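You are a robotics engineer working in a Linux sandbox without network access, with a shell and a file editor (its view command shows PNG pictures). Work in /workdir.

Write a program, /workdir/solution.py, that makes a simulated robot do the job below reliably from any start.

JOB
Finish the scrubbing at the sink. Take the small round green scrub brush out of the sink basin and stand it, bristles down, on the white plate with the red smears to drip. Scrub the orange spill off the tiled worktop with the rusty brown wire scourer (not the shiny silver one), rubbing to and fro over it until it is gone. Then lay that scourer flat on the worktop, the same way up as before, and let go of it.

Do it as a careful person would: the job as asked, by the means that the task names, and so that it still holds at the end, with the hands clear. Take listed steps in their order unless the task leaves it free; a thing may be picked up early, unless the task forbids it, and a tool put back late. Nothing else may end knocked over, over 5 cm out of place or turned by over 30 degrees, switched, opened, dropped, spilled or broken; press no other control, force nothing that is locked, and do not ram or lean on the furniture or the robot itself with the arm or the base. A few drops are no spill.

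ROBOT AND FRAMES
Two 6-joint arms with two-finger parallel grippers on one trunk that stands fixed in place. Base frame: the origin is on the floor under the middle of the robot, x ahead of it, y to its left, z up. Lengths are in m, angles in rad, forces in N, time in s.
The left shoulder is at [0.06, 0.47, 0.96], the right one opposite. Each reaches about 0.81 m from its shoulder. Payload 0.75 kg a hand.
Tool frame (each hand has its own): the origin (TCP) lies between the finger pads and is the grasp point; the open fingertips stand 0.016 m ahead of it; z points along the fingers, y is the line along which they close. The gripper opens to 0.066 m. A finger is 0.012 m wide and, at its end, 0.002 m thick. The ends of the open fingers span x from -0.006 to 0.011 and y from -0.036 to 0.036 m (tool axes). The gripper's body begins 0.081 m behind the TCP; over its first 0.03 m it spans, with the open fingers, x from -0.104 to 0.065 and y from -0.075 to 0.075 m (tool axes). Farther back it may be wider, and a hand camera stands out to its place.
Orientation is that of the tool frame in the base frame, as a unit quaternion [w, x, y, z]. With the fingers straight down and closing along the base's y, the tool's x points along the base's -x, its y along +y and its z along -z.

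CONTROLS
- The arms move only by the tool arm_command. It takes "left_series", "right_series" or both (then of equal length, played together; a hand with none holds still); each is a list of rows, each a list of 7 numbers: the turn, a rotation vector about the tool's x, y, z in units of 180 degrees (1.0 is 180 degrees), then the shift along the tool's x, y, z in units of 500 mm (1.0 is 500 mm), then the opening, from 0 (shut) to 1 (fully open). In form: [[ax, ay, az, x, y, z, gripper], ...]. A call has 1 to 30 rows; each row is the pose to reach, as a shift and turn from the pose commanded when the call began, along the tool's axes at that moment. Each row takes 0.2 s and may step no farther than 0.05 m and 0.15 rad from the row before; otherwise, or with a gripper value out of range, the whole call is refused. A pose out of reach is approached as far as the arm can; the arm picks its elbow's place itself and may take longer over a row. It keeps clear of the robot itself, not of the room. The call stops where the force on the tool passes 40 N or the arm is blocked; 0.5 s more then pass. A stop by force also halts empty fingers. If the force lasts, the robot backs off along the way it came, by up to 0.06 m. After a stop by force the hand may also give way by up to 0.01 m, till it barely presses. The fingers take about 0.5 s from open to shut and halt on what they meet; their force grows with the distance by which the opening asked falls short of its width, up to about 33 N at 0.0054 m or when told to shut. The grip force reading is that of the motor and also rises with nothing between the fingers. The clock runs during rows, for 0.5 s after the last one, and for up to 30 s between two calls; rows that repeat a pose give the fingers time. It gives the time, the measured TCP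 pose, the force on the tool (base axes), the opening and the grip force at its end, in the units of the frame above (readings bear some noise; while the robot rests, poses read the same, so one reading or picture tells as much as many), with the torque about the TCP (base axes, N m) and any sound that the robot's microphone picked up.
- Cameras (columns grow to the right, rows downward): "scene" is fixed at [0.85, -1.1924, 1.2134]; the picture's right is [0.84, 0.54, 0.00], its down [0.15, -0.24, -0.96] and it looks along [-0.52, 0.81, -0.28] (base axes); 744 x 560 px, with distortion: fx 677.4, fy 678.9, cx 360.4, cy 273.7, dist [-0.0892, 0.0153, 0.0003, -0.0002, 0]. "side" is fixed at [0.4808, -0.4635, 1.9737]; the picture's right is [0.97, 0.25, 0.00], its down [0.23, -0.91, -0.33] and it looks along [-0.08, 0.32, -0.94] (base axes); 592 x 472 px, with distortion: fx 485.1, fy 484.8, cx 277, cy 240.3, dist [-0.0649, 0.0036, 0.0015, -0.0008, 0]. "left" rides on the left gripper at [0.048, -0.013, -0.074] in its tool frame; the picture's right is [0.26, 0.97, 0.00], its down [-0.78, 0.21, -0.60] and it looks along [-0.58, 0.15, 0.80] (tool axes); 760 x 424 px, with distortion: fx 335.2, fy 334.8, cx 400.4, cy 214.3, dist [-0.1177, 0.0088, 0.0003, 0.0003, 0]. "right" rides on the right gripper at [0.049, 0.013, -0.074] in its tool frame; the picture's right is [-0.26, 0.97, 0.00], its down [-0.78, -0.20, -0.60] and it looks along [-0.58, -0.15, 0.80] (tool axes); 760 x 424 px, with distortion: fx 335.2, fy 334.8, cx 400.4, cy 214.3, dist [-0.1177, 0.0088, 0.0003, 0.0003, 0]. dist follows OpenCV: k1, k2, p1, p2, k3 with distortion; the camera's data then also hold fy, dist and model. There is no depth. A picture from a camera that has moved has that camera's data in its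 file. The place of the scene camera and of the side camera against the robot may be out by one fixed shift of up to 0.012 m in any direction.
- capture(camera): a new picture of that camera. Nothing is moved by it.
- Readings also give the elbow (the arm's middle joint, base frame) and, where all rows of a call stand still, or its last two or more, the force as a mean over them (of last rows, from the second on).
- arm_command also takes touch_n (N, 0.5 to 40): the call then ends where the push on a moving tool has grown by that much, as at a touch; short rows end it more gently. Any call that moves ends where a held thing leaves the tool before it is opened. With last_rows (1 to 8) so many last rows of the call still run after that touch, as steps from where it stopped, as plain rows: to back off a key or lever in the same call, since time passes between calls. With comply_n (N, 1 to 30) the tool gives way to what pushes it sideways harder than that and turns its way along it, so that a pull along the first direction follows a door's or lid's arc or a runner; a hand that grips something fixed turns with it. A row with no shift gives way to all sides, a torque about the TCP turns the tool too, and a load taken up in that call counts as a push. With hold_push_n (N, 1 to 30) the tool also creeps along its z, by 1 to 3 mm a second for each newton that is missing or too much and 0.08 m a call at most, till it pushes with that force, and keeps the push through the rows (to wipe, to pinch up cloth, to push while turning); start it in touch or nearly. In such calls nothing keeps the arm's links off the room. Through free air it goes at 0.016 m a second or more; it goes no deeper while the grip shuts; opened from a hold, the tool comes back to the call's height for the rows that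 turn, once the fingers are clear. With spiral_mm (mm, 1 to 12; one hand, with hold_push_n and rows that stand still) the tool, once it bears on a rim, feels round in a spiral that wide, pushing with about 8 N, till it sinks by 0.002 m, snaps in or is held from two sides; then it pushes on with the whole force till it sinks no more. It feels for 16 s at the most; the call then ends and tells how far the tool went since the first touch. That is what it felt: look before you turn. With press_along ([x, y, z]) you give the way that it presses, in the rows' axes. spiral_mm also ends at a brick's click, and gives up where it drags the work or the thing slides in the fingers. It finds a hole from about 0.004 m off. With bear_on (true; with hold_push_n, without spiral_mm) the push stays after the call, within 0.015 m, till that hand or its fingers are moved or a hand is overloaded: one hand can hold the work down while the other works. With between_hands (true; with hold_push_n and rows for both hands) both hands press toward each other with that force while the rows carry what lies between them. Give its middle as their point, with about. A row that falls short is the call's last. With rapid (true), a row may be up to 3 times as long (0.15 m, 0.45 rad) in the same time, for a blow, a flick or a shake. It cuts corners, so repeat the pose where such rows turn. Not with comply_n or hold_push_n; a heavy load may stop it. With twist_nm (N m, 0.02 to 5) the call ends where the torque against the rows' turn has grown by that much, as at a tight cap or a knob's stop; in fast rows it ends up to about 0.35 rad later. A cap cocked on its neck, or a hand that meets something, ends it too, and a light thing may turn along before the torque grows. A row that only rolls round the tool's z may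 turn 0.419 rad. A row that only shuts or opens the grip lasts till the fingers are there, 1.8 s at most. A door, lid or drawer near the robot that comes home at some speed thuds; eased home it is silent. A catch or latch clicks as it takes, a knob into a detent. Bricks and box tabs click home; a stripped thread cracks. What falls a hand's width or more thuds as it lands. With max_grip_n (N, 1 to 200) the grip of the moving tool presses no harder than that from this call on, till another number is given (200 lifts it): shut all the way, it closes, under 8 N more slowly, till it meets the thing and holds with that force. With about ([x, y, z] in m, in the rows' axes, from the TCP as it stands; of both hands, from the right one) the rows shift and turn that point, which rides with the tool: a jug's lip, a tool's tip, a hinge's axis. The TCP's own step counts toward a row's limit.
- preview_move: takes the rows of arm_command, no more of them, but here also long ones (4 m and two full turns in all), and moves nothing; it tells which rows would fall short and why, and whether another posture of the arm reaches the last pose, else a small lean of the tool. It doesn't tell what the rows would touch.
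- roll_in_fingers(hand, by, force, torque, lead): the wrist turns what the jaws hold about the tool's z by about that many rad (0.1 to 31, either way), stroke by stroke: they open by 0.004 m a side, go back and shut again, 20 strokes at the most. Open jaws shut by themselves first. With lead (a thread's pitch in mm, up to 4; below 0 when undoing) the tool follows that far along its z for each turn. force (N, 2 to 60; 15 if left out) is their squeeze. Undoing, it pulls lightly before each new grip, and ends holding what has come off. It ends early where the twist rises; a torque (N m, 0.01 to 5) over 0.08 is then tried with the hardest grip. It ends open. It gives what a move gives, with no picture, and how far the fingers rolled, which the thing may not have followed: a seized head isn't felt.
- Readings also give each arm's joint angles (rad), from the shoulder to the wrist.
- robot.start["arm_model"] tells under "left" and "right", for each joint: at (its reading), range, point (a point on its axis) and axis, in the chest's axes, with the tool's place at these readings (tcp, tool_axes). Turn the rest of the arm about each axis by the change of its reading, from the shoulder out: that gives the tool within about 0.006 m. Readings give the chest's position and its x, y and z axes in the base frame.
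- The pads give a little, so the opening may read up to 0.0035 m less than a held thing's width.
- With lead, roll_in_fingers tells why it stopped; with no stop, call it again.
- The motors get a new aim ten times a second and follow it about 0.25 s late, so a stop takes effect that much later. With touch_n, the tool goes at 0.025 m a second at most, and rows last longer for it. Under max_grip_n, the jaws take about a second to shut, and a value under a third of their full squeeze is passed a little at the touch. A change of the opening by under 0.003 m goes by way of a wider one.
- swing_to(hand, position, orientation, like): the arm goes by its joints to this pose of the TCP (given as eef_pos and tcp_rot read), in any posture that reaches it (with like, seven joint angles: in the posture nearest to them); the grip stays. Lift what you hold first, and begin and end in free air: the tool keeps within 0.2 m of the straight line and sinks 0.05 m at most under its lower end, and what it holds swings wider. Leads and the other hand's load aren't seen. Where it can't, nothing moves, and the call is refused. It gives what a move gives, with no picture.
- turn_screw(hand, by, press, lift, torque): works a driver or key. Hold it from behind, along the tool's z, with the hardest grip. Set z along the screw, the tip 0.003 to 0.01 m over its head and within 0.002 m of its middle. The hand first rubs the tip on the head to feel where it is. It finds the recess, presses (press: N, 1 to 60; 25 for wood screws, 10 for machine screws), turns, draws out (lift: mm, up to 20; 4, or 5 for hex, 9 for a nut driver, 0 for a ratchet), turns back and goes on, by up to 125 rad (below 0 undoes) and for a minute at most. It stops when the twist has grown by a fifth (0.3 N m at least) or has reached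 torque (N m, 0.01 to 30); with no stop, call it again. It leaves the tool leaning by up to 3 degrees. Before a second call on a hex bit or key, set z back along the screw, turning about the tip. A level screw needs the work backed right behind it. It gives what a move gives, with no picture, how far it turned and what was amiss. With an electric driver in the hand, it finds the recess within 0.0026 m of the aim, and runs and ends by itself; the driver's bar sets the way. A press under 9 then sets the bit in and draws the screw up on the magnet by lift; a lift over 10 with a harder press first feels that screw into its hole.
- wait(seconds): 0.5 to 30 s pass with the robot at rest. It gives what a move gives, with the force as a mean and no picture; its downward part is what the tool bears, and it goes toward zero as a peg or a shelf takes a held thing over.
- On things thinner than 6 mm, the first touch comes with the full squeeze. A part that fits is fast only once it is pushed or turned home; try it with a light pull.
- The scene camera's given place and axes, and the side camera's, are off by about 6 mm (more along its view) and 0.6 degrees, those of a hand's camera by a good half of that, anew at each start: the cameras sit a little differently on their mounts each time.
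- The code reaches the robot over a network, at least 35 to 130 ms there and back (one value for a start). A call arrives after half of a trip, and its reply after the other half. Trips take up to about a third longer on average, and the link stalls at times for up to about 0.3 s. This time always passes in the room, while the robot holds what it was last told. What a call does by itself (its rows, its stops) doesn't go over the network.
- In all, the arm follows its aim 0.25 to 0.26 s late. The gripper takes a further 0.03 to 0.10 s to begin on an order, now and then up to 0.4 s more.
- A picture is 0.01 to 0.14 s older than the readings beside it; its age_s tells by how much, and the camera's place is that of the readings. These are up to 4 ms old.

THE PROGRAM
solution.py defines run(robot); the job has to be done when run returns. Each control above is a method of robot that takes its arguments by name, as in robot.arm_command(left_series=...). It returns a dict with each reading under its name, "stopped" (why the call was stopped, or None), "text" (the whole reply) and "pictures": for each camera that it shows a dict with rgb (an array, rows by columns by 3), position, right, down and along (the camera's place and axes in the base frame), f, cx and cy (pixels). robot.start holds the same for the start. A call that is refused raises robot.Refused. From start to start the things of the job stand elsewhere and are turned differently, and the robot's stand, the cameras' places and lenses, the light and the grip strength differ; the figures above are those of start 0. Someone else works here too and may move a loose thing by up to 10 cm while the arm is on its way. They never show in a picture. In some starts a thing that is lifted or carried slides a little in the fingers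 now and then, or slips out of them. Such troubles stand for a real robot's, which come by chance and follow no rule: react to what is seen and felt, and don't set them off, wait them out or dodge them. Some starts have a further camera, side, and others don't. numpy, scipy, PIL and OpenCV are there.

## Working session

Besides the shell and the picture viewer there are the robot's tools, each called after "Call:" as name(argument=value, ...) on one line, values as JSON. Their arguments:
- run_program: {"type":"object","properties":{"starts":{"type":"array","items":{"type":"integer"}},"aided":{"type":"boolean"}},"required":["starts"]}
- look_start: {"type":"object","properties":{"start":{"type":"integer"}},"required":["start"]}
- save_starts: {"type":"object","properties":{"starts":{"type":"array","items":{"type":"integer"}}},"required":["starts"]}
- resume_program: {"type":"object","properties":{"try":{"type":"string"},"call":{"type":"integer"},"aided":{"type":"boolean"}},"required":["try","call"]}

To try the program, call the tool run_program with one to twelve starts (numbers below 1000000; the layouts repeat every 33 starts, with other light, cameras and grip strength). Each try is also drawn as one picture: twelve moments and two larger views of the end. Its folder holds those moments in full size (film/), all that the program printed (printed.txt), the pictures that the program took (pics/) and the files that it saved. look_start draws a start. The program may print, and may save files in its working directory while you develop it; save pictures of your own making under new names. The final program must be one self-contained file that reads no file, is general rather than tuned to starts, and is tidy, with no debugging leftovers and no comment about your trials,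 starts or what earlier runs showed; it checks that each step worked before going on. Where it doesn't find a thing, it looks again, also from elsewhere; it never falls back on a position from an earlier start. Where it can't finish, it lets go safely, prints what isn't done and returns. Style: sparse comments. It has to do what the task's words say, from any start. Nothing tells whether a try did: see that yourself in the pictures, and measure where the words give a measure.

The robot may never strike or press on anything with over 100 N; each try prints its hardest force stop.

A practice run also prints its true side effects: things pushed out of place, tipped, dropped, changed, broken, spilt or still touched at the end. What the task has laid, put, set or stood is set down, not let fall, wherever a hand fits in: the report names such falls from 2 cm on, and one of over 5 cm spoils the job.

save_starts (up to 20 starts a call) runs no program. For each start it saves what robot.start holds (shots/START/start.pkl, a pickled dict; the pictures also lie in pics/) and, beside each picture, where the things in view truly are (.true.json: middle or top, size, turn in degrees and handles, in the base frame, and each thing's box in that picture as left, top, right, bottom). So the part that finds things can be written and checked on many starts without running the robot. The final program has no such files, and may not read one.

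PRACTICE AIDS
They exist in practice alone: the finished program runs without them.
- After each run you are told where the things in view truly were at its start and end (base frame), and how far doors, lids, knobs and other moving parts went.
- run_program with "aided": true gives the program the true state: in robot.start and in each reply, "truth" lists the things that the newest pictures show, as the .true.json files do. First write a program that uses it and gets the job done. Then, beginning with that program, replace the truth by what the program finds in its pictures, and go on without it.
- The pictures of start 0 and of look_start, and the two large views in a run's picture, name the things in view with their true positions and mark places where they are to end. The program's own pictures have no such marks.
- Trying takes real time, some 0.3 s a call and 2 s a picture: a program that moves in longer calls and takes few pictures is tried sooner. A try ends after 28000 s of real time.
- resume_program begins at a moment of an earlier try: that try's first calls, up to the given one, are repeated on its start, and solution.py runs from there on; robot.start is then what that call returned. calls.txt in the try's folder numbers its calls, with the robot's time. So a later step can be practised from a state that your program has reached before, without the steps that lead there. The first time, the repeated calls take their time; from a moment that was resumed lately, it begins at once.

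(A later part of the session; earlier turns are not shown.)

```bash
cd /workdir; ls; wc -l src/*.py; cat src/00_head.py src/10_view.py src/15_blobs.py src/20_arm.py
```

```text
__pycache__
dev
old
pics
runs
shots
solution.py
src
start0
  112 src/00_head.py
   82 src/10_view.py
   52 src/15_blobs.py
  325 src/20_arm.py
   60 src/30_brush.py
   73 src/31_white.py
   76 src/32_scourer.py
   54 src/33_spill.py
  146 src/40_plan.py
  109 src/50_kitchen.py
  158 src/60_brushjob.py
  297 src/70_scrubjob.py
   17 src/90_run.py
 1561 total
"""Stand the scrub brush on the plate, scrub the spill away and lay the scourer down."""
import contextlib
import itertools
import re

import cv2
import numpy as np
from scipy.optimize import least_squares
from scipy.spatial import KDTree
from scipy.spatial.transform import Rotation

UP = np.array([0.0, 0.0, 1.0])
FINGERS_DOWN = np.diag([-1.0, 1.0, -1.0])

# The robot.
UPPER_ARM, FOREARM, HAND = 0.306, 0.3, 0.2
WRIST_REACH, LOWEST_ELBOW = 0.59, 0.045
SHOULDER_DRAG = 0.026
FULL_OPENING = 0.066
OPEN, HERDING, HOLDING, PINNING, DRAGGING, SHUT = 1.0, 0.75, 0.52, 0.33, 0.15, 0.0
FINGERTIP = 0.016
PAD = np.array([0.003, 0.0, 0.0])
BRUSH_SEAT = np.array([0.002, 0.0, -0.006])
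TIP = np.array([0.004, 0.0, FINGERTIP])
EYE = np.array([0.0485, -0.013, -0.074])
TIP_CORNERS = np.array([[0.009, -0.0338, FINGERTIP], [0.009, 0.0338, FINGERTIP]])
HAND_SPHERES = np.array(
    [[x, y, -0.096, 0.016] for x in (-0.02, 0.02) for y in (-0.06, 0.0, 0.06)]
    + [[0.0, -0.045, -0.06, 0.022], [0.0, 0.045, -0.06, 0.022], [0.05, 0.0, -0.08, 0.018],
       [-0.082, 0.0, -0.112, 0.03], [0.0, 0.0, -0.14, 0.03], [0.0, 0.0, -0.2, 0.028]])

CARRY_Z = 0.985
ROAM_Z = 1.02
STOP_TILT, GRIP_TILT, ASIDE_TILT = 0.95, -0.3, -0.45
STOP_GAP = 0.055
HERDING_LEAD = 0.036
GRIP_LEVEL = 0.0055
PLATE_GAP = 0.024
LEAST_SQUEEZE = 5.0
EDGE_MARGIN = 0.028

# The furniture's sizes; those of the sink count from its near left corner.
WORKTOP_Z = 0.903
RIM_Z = 0.915
BASIN_Z = 0.696
BASIN_MIDDLE = np.array([0.24, -0.33])
BASIN_HALF = np.array([0.193, 0.28])
SPOUT = np.array([0.268, -0.335, 1.155])
LEDGE = np.array([0.034, -0.038])
FRONT_EDGE = -0.14
FRONT_STEP = np.array([-0.05, 0.095])

# The things' sizes; outlines are (height, radius).
BRUSH_HALF = np.array([0.0325, 0.029])
BRUSH_HEIGHT, BRUSH_GRIP_HEIGHT = 0.054, 0.028
BRUSH_CAP = [(0.031, 0.985), (0.034, 0.98), (0.038, 0.95), (0.042, 0.895), (0.049, 0.765), (0.0525, 0.62), (0.054, 0.2)]
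BRUSH_BAND = [(0.02, 1.0), (0.0308, 1.0)]
PLATE_RADIUS = 0.0993
PLATE_HEIGHT = 0.02
WELL_Z = WORKTOP_Z + 0.005
SCOURER_RADIUS, DENTED_RADIUS = 0.037, 0.033
SCOURER_Z = WORKTOP_Z + 0.0175
SPECK = 0.006 ** 2


class Failed(Exception):
    """A step could not be done."""


def turn(vector):
    return Rotation.from_rotvec(vector).as_matrix()


def turn_of(matrix):
    return Rotation.from_matrix(matrix).as_rotvec()


def attitude(yaw, tilt=0.0, lean=0.0):
    """Tool axes: fingers down, tilted forward about the closing line, which itself slopes by lean."""
    angles = np.stack(np.broadcast_arrays(yaw, lean, np.negative(tilt)), -1)
    return Rotation.from_euler('ZXY', angles.reshape(-1, 3)).as_matrix().reshape(angles.shape + (3,)) @ FINGERS_DOWN


def at_height(point, z):
    return np.array([point[0], point[1], z])


def unit(vector):
    return vector / np.maximum(np.linalg.norm(vector, axis=-1, keepdims=True), 1e-9)


def heading(angle):
    return np.stack([np.cos(angle), np.sin(angle)], -1)


def level(angle):
    return np.stack([np.cos(angle), np.sin(angle), np.zeros_like(angle)], -1)


def apart(a, b):
    return np.linalg.norm(np.asarray(a)[..., :2] - np.asarray(b)[..., :2], axis=-1)


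def box_distance(points, middle, half, radius):
    """Signed distance from a rounded rectangle, negative inside."""
    beyond = np.abs(points[..., :2] - middle) - half + radius
    return np.linalg.norm(np.maximum(beyond, 0), axis=-1) + np.minimum(beyond.max(-1), 0) - radius


def lathe(outline, count=48):
    ring = heading(np.linspace(0, 2 * np.pi, count, endpoint=False))
    return np.concatenate([np.c_[ring * radius, np.full(count, z)] for z, radius in outline])
class View:
    """A picture with its camera."""

    def __init__(self, picture):
        self.rgb = np.ascontiguousarray(picture['rgb'])
        self.position = np.array(picture['position'], float)
        self.axes = np.array([picture['right'], picture['down'], picture['along']], float)
        self.focal = np.array([picture['f'], picture.get('fy', picture['f'])], float)
        self.centre = np.array([picture['cx'], picture['cy']], float)
        self.dist = np.array(picture.get('dist', np.zeros(5)), float)
        self.hidden = np.ones(self.rgb.shape[:2], bool)
        self.hidden[1:-1, 1:-1] = False
        # The camera may truly be turned about the pivot by some slack (rad).
        self.pivot, self.slack = self.position, 0.015

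    def local(self, points):
        return (np.asarray(points, float) - self.position) @ self.axes.T

    def project(self, points):
        local = self.local(points)
        x, y = np.moveaxis(local[..., :2] / np.maximum(local[..., 2:], 1e-6), -1, 0)
        k1, k2, p1, p2, k3 = self.dist
        r2 = x * x + y * y
        gain = 1 + r2 * (k1 + r2 * (k2 + r2 * k3))
        bent = np.stack([x * gain + 2 * p1 * x * y + p2 * (r2 + 2 * x * x),
                         y * gain + 2 * p2 * x * y + p1 * (r2 + 2 * y * y)], -1)
        return np.where(r2[..., None] < 3.6, bent * self.focal + self.centre, -1e4)

    def straighten(self, pixels):
        matrix = np.array([[self.focal[0], 0, self.centre[0]], [0, self.focal[1], self.centre[1]], [0, 0, 1]])
        pixels = np.asarray(pixels, float).reshape(-1, 1, 2)
        return cv2.undistortPointsIter(pixels, matrix, self.dist, None, None, (3, 30, 1e-6))[:, 0]

    def rays(self, pixels):
        flat = self.straighten(pixels)
        return unit(np.c_[flat, np.ones(len(flat))] @ self.axes)

    def on_plane(self, pixels, z):
        rays = self.rays(pixels)
        return self.position + rays * ((z - self.position[2]) / np.minimum(rays[:, 2:], -1e-3))

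    def sample(self, image, points):
        """The image's values at a grid of points."""
        pixels = self.project(points).astype(np.float32)
        return cv2.remap(image.astype(np.float32), pixels[..., 0], pixels[..., 1], cv2.INTER_LINEAR)

    def behind(self, centres, radii):
        """The part of the picture that these spheres hide."""
        mask = np.zeros(self.hidden.shape, np.uint8)
        for pixel, depth, radius in zip(self.project(centres), self.local(centres)[:, 2], radii):
            if depth > 0.05:
                cv2.circle(mask, pixel.astype(int).tolist(), int(self.focal[0] * radius / depth), 1, -1)
        return mask > 0

    def correct(self, rotation):
        self.axes = self.axes @ turn(rotation).T
        self.position = self.pivot + turn(rotation) @ (self.position - self.pivot)

    def square_up(self):
        """Correct the camera's turn by the room's edges, which run along the base's axes; None if too few."""
        grey = cv2.GaussianBlur(cv2.cvtColor(self.rgb, cv2.COLOR_RGB2GRAY), (0, 0), 0.8)
        lines = cv2.createLineSegmentDetector(scale=0.7, quant=1.2).detect(grey)[0]
        ends = np.zeros((0, 2, 2)) if lines is None else lines.reshape(-1, 2, 2)
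        lengths = np.linalg.norm(ends[:, 0] - ends[:, 1], axis=1)
        columns, rows = np.clip(ends.mean(1), 0, np.subtract(grey.shape[::-1], 1)).astype(int).T
        usable = (lengths > 18) & ~morph(self.hidden, cv2.MORPH_DILATE, 10)[rows, columns]
        if usable.sum() < 12:
            return None
        normals, lengths = unit(np.cross(self.rays(ends[usable, 0]), self.rays(ends[usable, 1]))), lengths[usable]

        def misfit(rotation):
            return np.abs(normals @ np.swapaxes(turn(rotation), -1, -2)).min(-1) / (0.006 + 0.5 / lengths)

        trials = np.array(list(itertools.product(np.linspace(-3, 3, 13) * self.slack, repeat=3)))
        support = np.exp(-0.5 * misfit(trials) ** 2) @ lengths / 40 - 0.5 * ((trials / self.slack) ** 2).sum(1)
        if support.max() < 8:
            return None
        rotation = least_squares(lambda x: np.r_[1.5 * np.tanh(misfit(x) / 1.5), x / self.slack],
                                 trials[np.argmax(support)]).x
        self.correct(rotation)
        return rotation

def disc(radius):
    size = 2 * max(int(round(radius)), 1) + 1
    return cv2.getStructuringElement(cv2.MORPH_ELLIPSE, (size, size))


def morph(mask, operation, radius):
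    return cv2.morphologyEx(mask.astype(np.uint8), operation, disc(radius)) > 0


def blur(image, sigma):
    return cv2.GaussianBlur(image.astype(np.float32), (0, 0), sigma)


def blobs(mask, least_area, most=12):
    """The mask's connected parts, largest first."""
    _, labels, stats, _ = cv2.connectedComponentsWithStats(mask.astype(np.uint8))
    order = 1 + np.argsort(-stats[1:, cv2.CC_STAT_AREA])[:most]
    return [labels == label for label in order if stats[label, cv2.CC_STAT_AREA] >= least_area]


def outline_of(blob):
    return max(cv2.findContours(blob.astype(np.uint8), cv2.RETR_EXTERNAL, cv2.CHAIN_APPROX_NONE)[0], key=len)[:, 0]


class Silhouette:
    """The part of a blob's edge that is in plain sight, to be compared in pixels with a model's points."""

    NORMALS = heading(np.linspace(0, 2 * np.pi, 144, endpoint=False))

    def __init__(self, view, blob):
        self.view = view
        free, edge = ~morph(view.hidden, cv2.MORPH_DILATE, 5), outline_of(blob)
        hull = cv2.convexHull(edge)[:, 0]
        extents = view.straighten(hull) @ self.NORMALS.T * view.focal[0]
        self.seen = free[hull[:, 1], hull[:, 0]][extents.argmax(0)]
        self.extents = extents.max(0) + 0.5
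        self.edge = edge[free[edge[:, 1], edge[:, 0]]][::len(edge) // 48 + 1]
        self.spans = view.straighten(np.r_[self.edge, hull])[:len(self.edge)] @ self.NORMALS.T * view.focal[0]
        self.ray = unit(np.r_[2 * self.extents @ self.NORMALS / len(self.NORMALS), view.focal[0]] @ view.axes)
        self.half_angle = np.arccos(np.clip(view.rays(hull) @ view.rays(hull).T, -1, 1)).max() / 2
        self.noise = 0.8 + 0.015 * self.half_angle * view.focal[0]

    def extents_of(self, points):
        local = self.view.local(points)
        return (local[:, :2] / np.maximum(local[:, 2:], 1e-3) @ self.NORMALS.T).max(0) * self.view.focal[0]

    def hull_misfit(self, points):
        return (self.extents_of(points) - self.extents)[self.seen][::3] / self.noise

    def beyond(self, points):
        """How far each point of the edge lies outside the model's hull."""
        return (self.spans - self.extents_of(points)).max(1) / self.noise
def find_tip_corners(view, position, axes):
    """Pixels of the open fingertips' corners, or None where they don't stand out."""
    bright = cv2.GaussianBlur(view.rgb.max(-1).astype(np.float32), (0, 0), 0.7)
    corners, half, zoom = [], 36, 3
    for corner in TIP_CORNERS:
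        u, v = view.project(position + axes @ (corner - [0.005, 0, 0])).astype(int) - half
        patch = cv2.resize(bright[v:v + 2 * half, u:u + 2 * half], None, fx=zoom, fy=zoom,
                           interpolation=cv2.INTER_CUBIC)
        dark, light = np.percentile(patch, [3, 70])
        fingers = blobs(patch < dark + 0.4 * (light - dark), 100)
        if light < 1.6 * dark + 15 or not fingers:
            return None
        pixels = (cv2.convexHull(outline_of(fingers[0]))[:, 0] + 0.5) / zoom - 0.5 + [u, v]
        rays = view.rays(pixels) @ axes
        eye = (view.position - position) @ axes
        points = eye + rays * (FINGERTIP - eye[2]) / rays[:, 2:]
        pixel = pixels[np.argmax(points[:, 0] - 0.6 * np.sign(corner[1]) * points[:, 1])]
        if np.abs(pixel - [u + half, v + half]).max() > half - 2:
            return None
        corners.append(pixel)
    return np.array(corners)


def camera_shift(view, position, axes):
    """How far a hand's camera sits from its given place (tool axes), told by the fingertips."""
    corners = find_tip_corners(view, position, axes)
    if corners is None:
        return None
    fit = least_squares(lambda shift: np.r_[
        (view.project(position + (TIP_CORNERS - shift) @ axes.T) - corners).ravel(), shift / 0.004],
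        np.zeros(3), x_scale=0.001)
    return fit.x if fit.cost < 12 else None


def finger_mask(view, position, axes, width):
    """The part of a hand camera's picture that the fingers cover."""
    mask = np.zeros(view.hidden.shape, np.uint8)
    tip = np.array([[0.009, 0.0008, 0.016], [0.009, 0.003, 0.016], [-0.001, 0.003, 0.016], [-0.001, 0.0008, 0.016]])
    root = np.array([[0.019, 0.003, -0.05], [0.027, 0.036, -0.05], [-0.02, 0.036, -0.05], [-0.02, 0.003, -0.05]])
    finger = np.concatenate([tip + (root - tip) * along for along in np.linspace(0, 1.4, 29)])
    for sign in (-1, 1):
        points = (finger + [0, width / 2, 0]) * [1, sign, 1]
        pixels = view.project(position + points @ axes.T)
        cv2.fillConvexPoly(mask, cv2.convexHull(pixels[pixels[:, 0] > -1e3].astype(np.int32)), 1)
    return mask > 0


class Arm:
    """One arm, moved by poses in the base frame."""

    def __init__(self, robot, side):
        self.robot, self.side, self.other = robot, side, None
        self.outward = 1 if side == 'left' else -1
        self.shoulder = np.array(robot.start['arm_model'][side]['point'][1]) + robot.start['chest position']
        self.opening, self.wedged = OPEN, False
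        self.camera_shifts, self.skews = [], []
        self.adopt(robot.start)
        self.calibrate(View(robot.start['pictures'][side]))

    def adopt(self, reading):
        """At the start and after a stop of either arm, the measured pose is the commanded one."""
        self.reading = reading
        self.aim, self.commanded_axes, self.lift = self.position, self.read_axes, 0.0

    @property
    def position(self):
        return np.array(self.reading[self.side + '_eef_pos'])

    @property
    def read_axes(self):
        return Rotation.from_quat(np.roll(self.reading[self.side + '_tcp_rot'], -1)).as_matrix()

    @property
    def axes(self):
        return turn(self.skew(self.position)) @ self.read_axes

    @property
    def aim_axes(self):
        return turn(self.skew(self.aim)) @ self.commanded_axes

    @property
    def width(self):
        return self.reading[self.side + '_grip_width']

    @property
    def squeeze(self):
        return self.reading[self.side + '_finger_force']

    @property
    def has_lost_hold(self):
        return self.width < 0.045 if self.opening == SHUT else self.opening == HOLDING and self.squeeze < LEAST_SQUEEZE

    def bearing(self, point):
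        return np.arctan2(point[1] - self.shoulder[1], point[0] - self.shoulder[0])

    def swivel(self, position, axes):
        """The hand's yaw, counted from the arm's own plane."""
        return np.angle((axes[..., 1, 1] - 1j * axes[..., 0, 1]) / np.exp(1j * self.bearing(position)))

    def skew(self, position):
        """The hand's true turn against its readings, which stays the same in the arm's own plane."""
        roll, pitch, yaw = np.median(self.skews, axis=0) if self.skews else np.zeros(3)
        across = unit(np.cross(UP, position - self.shoulder))
        return roll * np.cross(across, UP) + pitch * across + yaw * UP

    def posture(self, position, axes):
        """Elbow, wrist and whether the pose is well within reach; also for arrays of poses."""
        fingers = unit(axes[..., 2] - np.cross(self.skew(position), axes[..., 2]))
        wrist = position - HAND * fingers
        span = wrist - self.shoulder
        length = np.linalg.norm(span, axis=-1, keepdims=True)
        across = unit(np.cross(UP, span))
        along = (length ** 2 + UPPER_ARM ** 2 - FOREARM ** 2) / (2 * length)
        rise = np.sqrt(np.maximum(UPPER_ARM ** 2 - along ** 2, 0))
        elbow = self.shoulder + (along * span + rise * np.cross(span, across)) / length
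        forearm = unit(wrist - elbow)
        bend = np.arccos(np.clip((forearm * fingers).sum(-1), -1, 1))
        hinge = unit(np.cross(forearm, fingers))
        reached = ((length[..., 0] < WRIST_REACH) & (apart(wrist, self.shoulder) > 0.14)
                   & (elbow[..., 2] > self.shoulder[2] + LOWEST_ELBOW) & (bend > 0.2) & (bend < 2.1)
                   & ((hinge * across).sum(-1) > -0.1) & ((hinge * axes[..., 1]).sum(-1) > -0.8))
        return elbow, wrist, reached

    def reaches(self, position, axes):
        return self.posture(position, axes)[2]

    def upright(self, position, yaw):
        """Tool axes with the fingers as nearly straight down as the reach allows."""
        hinge = np.cross(np.r_[heading(self.bearing(position)), 0], UP)
        axes = turn(hinge * np.arange(0, 0.6, 0.015)[:, None]) @ attitude(yaw)
        reached = self.reaches(position, axes)
        return axes[np.argmax(reached) if reached.any() else -1]

    def clearance(self, position, axes, distance):
        """Least gap between the hand or forearm and the room, whose distance function is given."""
        elbow, wrist, _ = self.posture(position, axes)
        hand = position[..., None, :] + np.einsum('...ij,kj->...ki', axes, HAND_SPHERES[:, :3])
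        along = np.linspace(0.05, 1, 14)
        forearm = wrist[..., None, :] + (elbow - wrist)[..., None, :] * along[:, None]
        return np.minimum((distance(hand) - HAND_SPHERES[:, 3]).min(-1),
                          (distance(forearm) - np.where(along < 0.4, 0.025, 0.017)).min(-1))

    def look(self):
        return self.calibrate(View(self.robot.capture(camera=self.side)['pictures'][self.side]))

    def calibrate(self, view):
        position, axes = self.position, self.read_axes
        wide_open = self.width > FULL_OPENING - 0.0008
        shift = camera_shift(view, position, axes) if wide_open and len(self.camera_shifts) < 7 else None
        if shift is not None:
            self.camera_shifts.append(shift)
        if self.camera_shifts:
            view.position += axes @ np.median(self.camera_shifts, axis=0)
        view.hidden |= finger_mask(view, position, axes, self.width)
        view.pivot, view.slack = position, 0.018 if len(self.skews) > 2 else 0.04
        skew = self.skew(position)
        view.correct(skew)
        rotation = view.square_up() if wide_open and position[2] > CARRY_Z else None
        if rotation is not None:
            self.skews.append((skew + rotation) @ turn(UP * self.bearing(position)))
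        view.slack = 0.018
        return view

    def cover(self, view, position, axes):
        """The part of another camera's picture that this arm and what it holds may hide."""
        elbow, wrist, _ = self.posture(position, axes)
        centres = np.r_[position + HAND_SPHERES[:, :3] @ axes.T, np.linspace(wrist, elbow, 12),
                        [position - 0.035 * axes[:, 2], position + 0.01 * axes[:, 0]]]
        return view.behind(centres, np.r_[HAND_SPHERES[:, 3] + 0.012, np.full(12, 0.03), 0.045, 0.05])

    def lifted(self, position, axes, lift):
        swing = turn(lift * unit(np.cross(position - self.shoulder, UP)))
        return self.shoulder + swing @ (position - self.shoulder), swing @ axes

    def lifts(self, poses):
        """By what angle to lead the shoulder, which drags while it rises."""
        positions, frames = map(np.array, zip((self.aim, self.aim_axes), *poses))
        elbows = self.posture(positions, frames)[0] - self.shoulder
        slopes = np.arctan2(elbows[:, 2], (elbows * level(self.bearing(positions.T))).sum(1))
        lifts = [self.lift]
        for rise in np.diff(slopes):
            lifts.append(np.clip(lifts[-1] + 2 * rise, 0, SHOULDER_DRAG))
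        return lifts[1:]

    def play(self, poses, then=None):
        """One row for each pose, then maybe a new opening. Returns why it ended early, or None."""
        lifts = self.lifts(poses)
        poses = [(position, turn(-self.skew(position)) @ axes) for position, axes in poses]
        origin, frame = self.lifted(self.aim, self.commanded_axes, self.lift)
        orders = [self.lifted(*pose, lift) for pose, lift in zip(poses, lifts)]
        rows = [np.r_[turn_of(frame.T @ axes) / np.pi, (position - origin) @ frame / 0.5, self.opening].tolist()
                for position, axes in orders]
        if then is not None:
            self.opening = rows[-1][-1] = then
        try:
            self.reading = self.other.reading = self.robot.arm_command(**{self.side + '_series': rows})
        except self.robot.Refused as refusal:
            raise Failed(f'a move of the {self.side} arm was refused: {refusal}') from refusal
        why = self.reading['stopped'] or ('out of reach' if 'out of reach' in self.reading['text'] else None)
        if why is None:
            (self.aim, self.commanded_axes), self.lift = poses[-1], lifts[-1]
            return None
        if self.reading['stopped']:
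            self.other.adopt(self.reading)
        else:
            self.stay()
        self.adopt(self.reading)
        return why

    def stay(self):
        """Make the measured pose the commanded one, which isn't known after a row has fallen short."""
        position, orientation, angles = (
            self.reading[f'{self.side}_{name}'] for name in ('eef_pos', 'tcp_rot', 'joint angles'))
        with contextlib.suppress(self.robot.Refused):
            self.reading = self.robot.swing_to(hand=self.side, position=position, orientation=orientation, like=angles)

    def poses(self, waypoints, step):
        """Straight lines from the aim through (position, axes) waypoints, kept within the arm's length."""
        poses, start, start_axes = [], self.aim, self.aim_axes
        for position, axes in waypoints:
            rotation = turn_of(axes @ start_axes.T)
            count = int(np.ceil(max(np.linalg.norm(position - start) / step, np.linalg.norm(rotation) / 0.11) - 1e-6))
            for share in np.linspace(0, 1, count + 1)[1:]:
                between, between_axes = start + (position - start) * share, turn(rotation * share) @ start_axes
                span = self.posture(between, between_axes)[1] - self.shoulder
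                poses.append((between - unit(span) * max(np.linalg.norm(span) - 0.6, 0), between_axes))
            start, start_axes = position, axes
        return poses or [(start, start_axes)]

    def through(self, waypoints, step=0.03, then=None):
        """Returns why it ended early, or None. A soft thing may be told lost while it is still held."""
        poses, why = self.poses(waypoints, step), None
        for _ in range(20):
            why = self.play(poses[:30], then if len(poses) <= 30 else None)
            if why is None and len(poses) > 30:
                poses = poses[30:]
            elif why and 'left the tool' in why and self.opening != SHUT and (then or not self.has_lost_hold):
                poses = self.poses(poses[int(re.search(r'\d+', why)[0]) - 1:] or poses[-1:], step)
            else:
                break
        return why

    def move(self, position, axes=None, **options):
        return self.through([(position, self.aim_axes if axes is None else axes)], **options)

    def shift(self, offset, **options):
        return self.move(self.aim + offset, **options)

    def jaws(self, opening):
        return self.move(self.aim, then=opening)

    def settle(self, position, axes, tolerance=0.0015):
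        """Bring the measured pose, which the soft joints leave off the aim, to the one asked."""
        for _ in range(3):
            error = position - self.position
            if np.linalg.norm(error) < tolerance:
                break
            why = self.move(self.aim + error, axes @ self.axes.T @ self.aim_axes, step=0.015)
            if why:
                return why
        return None

    def travel(self, position, axes, room, height):
        """Up to the height, across and down; drawn in or straightened where the room or the reach needs it."""
        def above(point, frame):
            frames = frame, attitude(self.bearing(point) + self.swivel(point, frame), 0.1)
            return [(at_height(point[:2] - inward * heading(self.bearing(point)), max(point[2], height)), frame)
                    for frame in frames for inward in (0, 0.04, 0.08, 0.12)]

        def route(first, last):
            yaws = [self.bearing(point) + self.swivel(point, frame) for point, frame in (first, last)]
            unwind = [((first[0] + last[0]) / 2, attitude(np.mean(yaws)))] if np.ptp(yaws) > 2.4 else []
            return [first, *unwind, last, (position, axes)]

        def cost(first, last):
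            places, frames = map(np.array, zip(*self.poses(route(first, last), 0.02)))
            gap = np.minimum(self.clearance(places, frames, room), room(places) - 0.02)
            turning = np.linalg.norm(first[1] - self.aim_axes) + np.linalg.norm(last[1] - axes)
            return ((0.2 + (np.maximum(0.035 - gap, 0) / 0.01) ** 2 + 1.0 * ~self.reaches(places, frames)).sum()
                    + 2 * (turning > 0.01))

        for step in (0.03 if self.opening == OPEN else 0.018, 0.012):
            firsts, lasts = above(self.aim, self.aim_axes), above(position, axes)
            last = min(lasts, key=lambda last: cost(firsts[0], last))
            first = min(firsts, key=lambda first: cost(first, last))
            last = min(lasts, key=lambda last: cost(first, last))
            why = self.through(route(first, last), step)
            if why is None or np.linalg.norm(self.position - position) < 0.02:
                return
            if 'left the tool' in why:
                raise Failed(f'the {self.side} hand lost what it held')
        raise Failed(f'the {self.side} arm stopped on its way: {why}')

    def viewpoint(self, point, distance, room, lowest, slant):
        """A pose from which the camera sees the point between the fingers, slant off their line."""
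        swivel, tilt, scale = (values.ravel() for values in np.meshgrid(
            np.arange(-1.5, 1.51, 0.15), np.arange(-0.6, 0.81, 0.1), np.arange(0.7, 2.01, 0.1)))
        axes = attitude(self.bearing(point) + swivel, tilt)
        eye = EYE * [1, self.outward, 1]
        sight = axes @ np.r_[-np.sin(slant) * unit(eye[:2]), np.cos(slant)]
        position = point - sight * distance * scale[:, None] - axes @ eye
        gap = self.clearance(position, axes, room)
        over_rim = point - sight * max(RIM_Z - point[2], 0) / -np.minimum(sight[:, 2:], -0.1)
        if point[2] < WORKTOP_Z - 0.05:
            gap = np.minimum(gap, room(over_rim) + 0.01)
        cost = (swivel ** 2 + ((tilt + 0.1) / 0.6) ** 2 + (np.log(scale) / 0.3) ** 2
                + (np.maximum(0.05 - gap, 0) / 0.01) ** 2)
        cost[~self.reaches(position, axes) | (position[:, 2] < lowest)] = np.inf
        best = np.argmin(cost)
        if cost[best] > 20:
            raise Failed(f'the {self.side} hand has no view of the place')
        return position[best], axes[best]

    def touch_down(self, expected):
        """Lower the hand till it no longer follows; True if that is near the expected height of the TCP."""
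        missed = 0.0
        while (height := self.position[2]) > expected - 0.02:
            step = np.clip(0.5 * (height - expected), 0.004, 0.02)
            why = self.shift(-step * UP, step=0.005)
            sunk = height - self.position[2]
            missed = 0.0 if sunk > 0.6 * step else missed + step - sunk
            near = self.position[2] < expected + 0.012
            if why or missed > (0.006 if near else 0.025):
                return near
        return False
```

```bash
cd /workdir; cat src/30_brush.py src/31_white.py src/32_scourer.py src/33_spill.py
```

```text
def green_blobs(view):
    red, green, blue = np.moveaxis(blur(view.rgb, 0.8), -1, 0)
    excess = green - np.maximum(red, blue)
    found = []
    for core in blobs(morph((excess > 0.17 * green + 4) & (green > 1.5 * blue), cv2.MORPH_OPEN, 1), 40):
        level = 0.4 * np.median(excess[core])
        found += blobs(morph(core, cv2.MORPH_DILATE, 3) & (excess > level), 30, most=1)
    return found


class Brush:
    """The brush's pose, fitted to the outline of its green cap; it stands, or is tipped by about that angle."""

    CAP, BAND = (lathe(outline) * [*BRUSH_HALF, 1] - UP * BRUSH_GRIP_HEIGHT for outline in (BRUSH_CAP, BRUSH_BAND))

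    def __init__(self, silhouette, guess, floor, tipped):
        view = silhouette.view
        doubt = (0.008 + view.slack * apart(guess, view.pivot)) * (0.5 if tipped else 1)

        def axes(state):
            return turn([state[4], state[5], 0]) @ turn(UP * state[3]) @ turn([tipped + state[6], 0, 0])

        def outline(middle, frame):
            cap, band = (points @ frame.T + middle for points in (self.CAP, self.BAND))
            if not tipped:
                return silhouette.hull_misfit(cap)
            band_in_front = (view.position - middle) @ frame[:, 2] < self.CAP[0, 2]
            edge = np.maximum(silhouette.beyond(cap), -silhouette.beyond(band) if band_in_front else -np.inf)
            return 0.7 * (edge + 0.5 / silhouette.noise)

        def misfit(state):
            return np.r_[outline(state[:3], axes(state)), (state[2] - floor - BRUSH_GRIP_HEIGHT) / doubt,
                         state[4:6] / view.slack, state[6] / (0.2 if tipped else 0.01)]

        def fitted(yaw):
            state = np.r_[guess, yaw, 0, 0, 0]
            state[:3] -= 0.012 * axes(state)[:, 2]
            return least_squares(misfit, state, x_scale=[0.01] * 3 + [1] + [0.1] * 3, loss='soft_l1', max_nfev=25)

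        fit = min(map(fitted, np.arange(0, 6 if tipped else 3, np.pi / 3)), key=lambda fit: fit.cost)
        self.middle, self.yaw, self.axes = fit.x[:3], fit.x[3], axes(fit.x)
        self.axis, self.upright, self.floor = self.axes[:, 2], not tipped, floor
        self.misfit = np.sqrt(2 * fit.cost / len(fit.fun))
        self.share = silhouette.seen.mean()


def find_brush(view, floors):
    candidates = []
    for blob, floor in itertools.product(green_blobs(view), floors):
        silhouette = Silhouette(view, blob)
        distance = (floor + 0.036 - view.position[2]) / min(silhouette.ray[2], -0.01)
        size = distance * np.sin(silhouette.half_angle) / BRUSH_HALF.mean()
        if 0.5 < size < 1.4 and distance < 0.55 and silhouette.seen.mean() > 0.35:
            candidates.append((silhouette, view.position + distance * silhouette.ray, floor))
    fits = [Brush(*candidate, 0) for candidate in candidates]
    if all(fit.misfit > 0.45 for fit in fits):
        fits += [Brush(*candidate, tipped) for candidate in candidates for tipped in (1.85, 2.8)
                 if len(candidate[0].edge) > 20]
    return min((fit for fit in fits if fit.misfit < 0.9), default=None,
               key=lambda fit: (fit.misfit + 0.1 * (1 - fit.axis[2])) / fit.share)
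def grid(middle, half, cell, z):
    """Points of a level square."""
    steps = np.arange(-half, half + cell / 2, cell)
    x, y = np.meshgrid(middle[0] + steps, middle[1] + steps, indexing='ij')
    return np.stack([x, y, np.full_like(x, z)], -1)


def logs(view):
    return np.log(blur(view.rgb, 0.8) + 8)


class WhiteEdge:
    """The level outline of a white thing, as points with outward normals."""

    def __init__(self, points, normals, z, inner, reach, possible):
        self.points, self.normals = np.c_[points, np.full(len(points), z)], np.c_[normals, np.zeros(len(points))]
        self.inner = np.c_[inner, np.full(len(inner), z)]
        self.reach, self.possible = reach, possible

    def search(self, view, whiteness, guess):
        """The place near the guess where the outline best parts white from darker."""
        band = 0.013
        places = grid(guess, self.reach, 0.008, 0).reshape(-1, 1, 3)
        within = view.sample(whiteness, places + self.points - band * self.normals)
        without = view.sample(whiteness, places + self.points + band * self.normals)
        inner = view.sample(whiteness, places + self.inner)
        steps = np.where((within > 0) & (without > 0), np.clip((within - without) / 0.12 - 0.3, -1, 1), 0)
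        dark = np.where(inner > 0, np.clip((np.nanpercentile(whiteness, 98) - inner - 0.15) / 0.3, 0, 1), 0)
        return places[np.argmax(steps.mean(1) - dark.mean(1) + self.possible(places[:, 0])), 0]

    def locate(self, view, guess):
        """Its place (x, y) and the share of its outline that was seen there."""
        offsets = np.linspace(-0.024, 0.024, 49)
        whiteness = logs(view).min(-1)
        whiteness[morph(view.hidden, cv2.MORPH_DILATE, 4)] = np.nan
        for blob in green_blobs(view):
            whiteness[morph(blob, cv2.MORPH_DILATE, min(0.3 * np.sqrt(blob.sum()), 25))] = np.nan
        state, share = np.r_[self.search(view, whiteness, guess)[:2], np.zeros(4)], 0.0

        def apparent(state):
            true = self.points + [state[0], state[1], state[2]]
            return view.pivot + (true - view.pivot) @ turn(state[3:]).T

        for spread in (0.02, 0.01, 0.005):
            points = apparent(state)
            profile = view.sample(whiteness, points[:, None] + self.normals[:, None] * offsets[:, None])
            profile[profile < 2] = np.nan
            drop = np.nan_to_num(profile[:, :-4] - profile[:, 4:])
            pick = np.argmax(np.sqrt(np.maximum(drop, 0)) * np.exp(-0.5 * (offsets[2:-2] / spread) ** 2), axis=1)
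            seen = drop[np.arange(len(pick)), pick] > 0.06
            if seen.sum() < 8:
                return state[:2], 0.0
            edge = points + self.normals * offsets[2:-2][pick, None]
            fit = least_squares(lambda s: np.r_[((apparent(s) - edge) * self.normals).sum(1)[seen] / 0.002,
                                                s[2] / 0.003, s[3:] / view.slack * 1.5],
                                state, loss='cauchy', f_scale=1.5, x_scale=0.01)
            state, share = fit.x, (np.abs(fit.fun[:-4]) < 1.5).sum() / len(points)
        return state[:2], share


def plate_edge(sink):
    ring = heading(np.linspace(0, 2 * np.pi, 60, endpoint=False))
    return WhiteEdge(ring * PLATE_RADIUS, ring, WORKTOP_Z + PLATE_HEIGHT, np.r_[ring[::4] * 0.075, ring[::8] * 0.04],
                     0.16, lambda places: sink.margin(places) > 0.03)


def sink_edge():
    radius = 0.03
    run, arc = np.arange(radius, 0.3, 0.01)[:, None], heading(np.linspace(np.pi / 2, np.pi, 8))
    points = np.r_[run * [1, 0], arc * radius + [radius, -radius], run * [0, -1]]
    normals = np.r_[np.tile([0, 1], (len(run), 1)), arc, np.tile([-1, 0], (len(run), 1))]
    return WhiteEdge(points, normals, RIM_Z - 0.004, (points - 0.025 * normals)[::3],
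                     0.33, lambda places: places[:, 0] > 0.2)
def ring_mean(values, weights, inner, outer):
    """Weighted mean over a ring round each cell, and the share of the ring that has weight."""
    steps = np.arange(-int(outer), int(outer) + 1)
    radius = np.hypot(*np.meshgrid(steps, steps))
    kernel = ((radius >= inner) & (radius <= outer)).astype(np.float32)
    total, share = (cv2.filter2D(np.float32(image), -1, kernel / kernel.sum(), borderType=cv2.BORDER_CONSTANT)
                    for image in (values * weights, weights))
    return total / np.maximum(share, 0.05), share


def tangle(shade):
    """How much a picture varies in all directions at once, which an edge doesn't."""
    down, right = np.gradient(blur(shade, 0.7))
    a, b, c = (blur(product, 2.2) for product in (right * right, right * down, down * down))
    return np.sqrt(np.maximum((a + c) / 2 - np.hypot((a - c) / 2, b), 0))


class Wire:
    """Where a picture shows darkish, wiry, rust-coloured discs of the scourer's size."""

    CELL = 0.003

    def __init__(self, view, points):
        colour, shade = logs(view), np.log(view.rgb.mean(-1) + 25)
        self.grain = np.clip(tangle(shade) / 0.0105 - 0.7, 0, 1)
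        self.clear = ~morph(view.hidden, cv2.MORPH_DILATE, 4)
        seen = view.sample(self.clear, points) > 0.99
        shade, grain, redness = (
            view.sample(image, points) for image in (shade, self.grain, colour[..., 0] - colour[..., 2]))
        (dark, share), (wiry, _), (rust, _) = (
            ring_mean(layer, seen, 0.012 / self.CELL, 0.033 / self.CELL) for layer in (shade, grain, redness))
        (glow, around), (rough, _) = (
            ring_mean(layer, seen, 0.046 / self.CELL, 0.06 / self.CELL) for layer in (np.exp(2 * shade), grain))
        contrast = np.log(np.maximum(glow, 1)) / 2 - dark
        self.score = ((wiry - 0.7 * rough) * np.clip((rust - 0.07) / 0.12, 0, 1) * np.clip(0.4 + 2 * contrast, 0, 1)
                      * (share > 0.6) * (around > 0.3))


def find_scourer(view, guess, reach, z=SCOURER_Z, least=0.45):
    """Its middle, seen lying flat from above, or None."""
    points = grid(guess, reach + 0.05, Wire.CELL, z)
    wire = Wire(view, points)
    score = wire.score * (apart(points, guess) < reach)
    if score.max() < least:
        return None
    return centre_scourer(view, np.where(wire.clear, wire.grain, np.nan), points[score == score.max()][0])


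def sight_scourer(view, guess):
    """The guess, moved sideways to where a low camera sees the scourer, or None."""
    sight = unit(guess - view.position)
    across = unit(np.cross(UP, sight))
    upward = np.cross(sight, across) * np.hypot(sight[2], 0.5 * np.hypot(*sight[:2]))
    offsets = grid([0, 0], 0.1, Wire.CELL, 0)
    score = Wire(view, guess + offsets @ [across, upward, sight]).score * (np.abs(offsets).max(-1) < 0.05)
    if score.max() < 0.3:
        return None
    return guess + across * offsets[score > 0.9 * score.max(), 0].mean()


def centre_scourer(view, wire, middle):
    """Refine its middle from where the wire ends along each spoke."""
    spokes, radii = heading(np.linspace(0, 2 * np.pi, 60, endpoint=False)), np.arange(0.026, 0.056, 0.0005)
    for _ in range(2):
        profile = view.sample(wire + 1, middle + np.c_[spokes, np.zeros(60)][:, None] * radii[:, None]) - 1
        blind = ~(profile >= 0)
        ends = np.cumsum(np.where(blind, 0, profile - 0.5), axis=1).argmax(1)
        usable = ~(blind & (radii < radii[ends, None] + 0.003)).any(1)
        if usable.sum() < 25:
            break
        slant = (middle - view.position)[:2] / (view.position - middle)[2]
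        expected = np.hypot(SCOURER_RADIUS, 0.02 * (spokes @ slant))
        fit = least_squares(lambda s: np.r_[(expected + s[2] + spokes @ s[:2] - radii[ends])[usable], s[2]],
                            np.zeros(3), loss='cauchy', f_scale=0.0015)
        middle = middle + [fit.x[0], fit.x[1], 0]
    return middle
def yellow_map(view, points):
    """How yellow the worktop is at a grid of points, and where that was seen."""
    colour = logs(view)
    yellow = view.sample(colour[..., 1] - colour[..., 2], points)
    red = view.sample(colour[..., 0] - colour[..., 1], points)
    seen = view.sample(~morph(view.hidden, cv2.MORPH_DILATE, 4), points) > 0.99
    return np.where(seen, np.minimum(blur(yellow, 0.7), 3 * red), 0), seen


class Spill:
    """The broadest patch of orange on the worktop near the plate."""

    CELL = 0.002

    def __init__(self, view, plate):
        self.first_plate = plate
        self.points = grid(plate, 0.3, self.CELL, WORKTOP_Z)
        yellow, seen = yellow_map(view, self.points)
        body = cv2.erode(cv2.medianBlur(yellow, 5), disc(0.018 / self.CELL), borderValue=0)
        peak = np.unravel_index(np.argmax(body), body.shape)
        distance = apart(self.points, self.points[peak])
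        self.surround = (distance > 0.09) & (distance < 0.16)
        yellow -= np.median(np.r_[0, yellow[seen & self.surround]])
        self.contrast = np.median(yellow[distance < 0.018])
        wet = morph(yellow > 0.5 * self.contrast, cv2.MORPH_OPEN, 1)
        self.dirty = self.ever_dirty = next((blob for blob in blobs(wet, 1) if blob[peak]), distance < 0.018)
        self.middle = self.cells.mean(0)
        self.found = self.contrast > 0.08
        self.whole = seen[self.near(self.dirty, 0.006)].all()

    @property
    def cells(self):
        return self.points[self.dirty][:, :2]

    @property
    def gone(self):
        return self.dirty.sum() * self.CELL ** 2 < SPECK

    def near(self, mask, distance):
        return morph(mask, cv2.MORPH_DILATE, distance / self.CELL)

    def gap(self, plate):
        return apart(self.cells, plate).min(initial=1) - PLATE_RADIUS

    def review(self, view, plate):
        """Update what is in sight, which is returned; the spill may have been thinned or pushed aside."""
        yellow, seen = yellow_map(view, self.points)
        yellow -= np.median(np.r_[0, yellow[seen & self.surround]])
        pale, strong = (morph(yellow > share * self.contrast, cv2.MORPH_OPEN, 1) for share in (0.3, 0.48))
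        seen &= apart(self.points, plate) > PLATE_RADIUS
        wet = (pale & self.near(self.dirty, 0.01)) | (strong & self.near(self.ever_dirty, 0.025))
        self.dirty = np.where(seen, wet, self.dirty)
        self.ever_dirty = self.ever_dirty | self.dirty
        return seen
```

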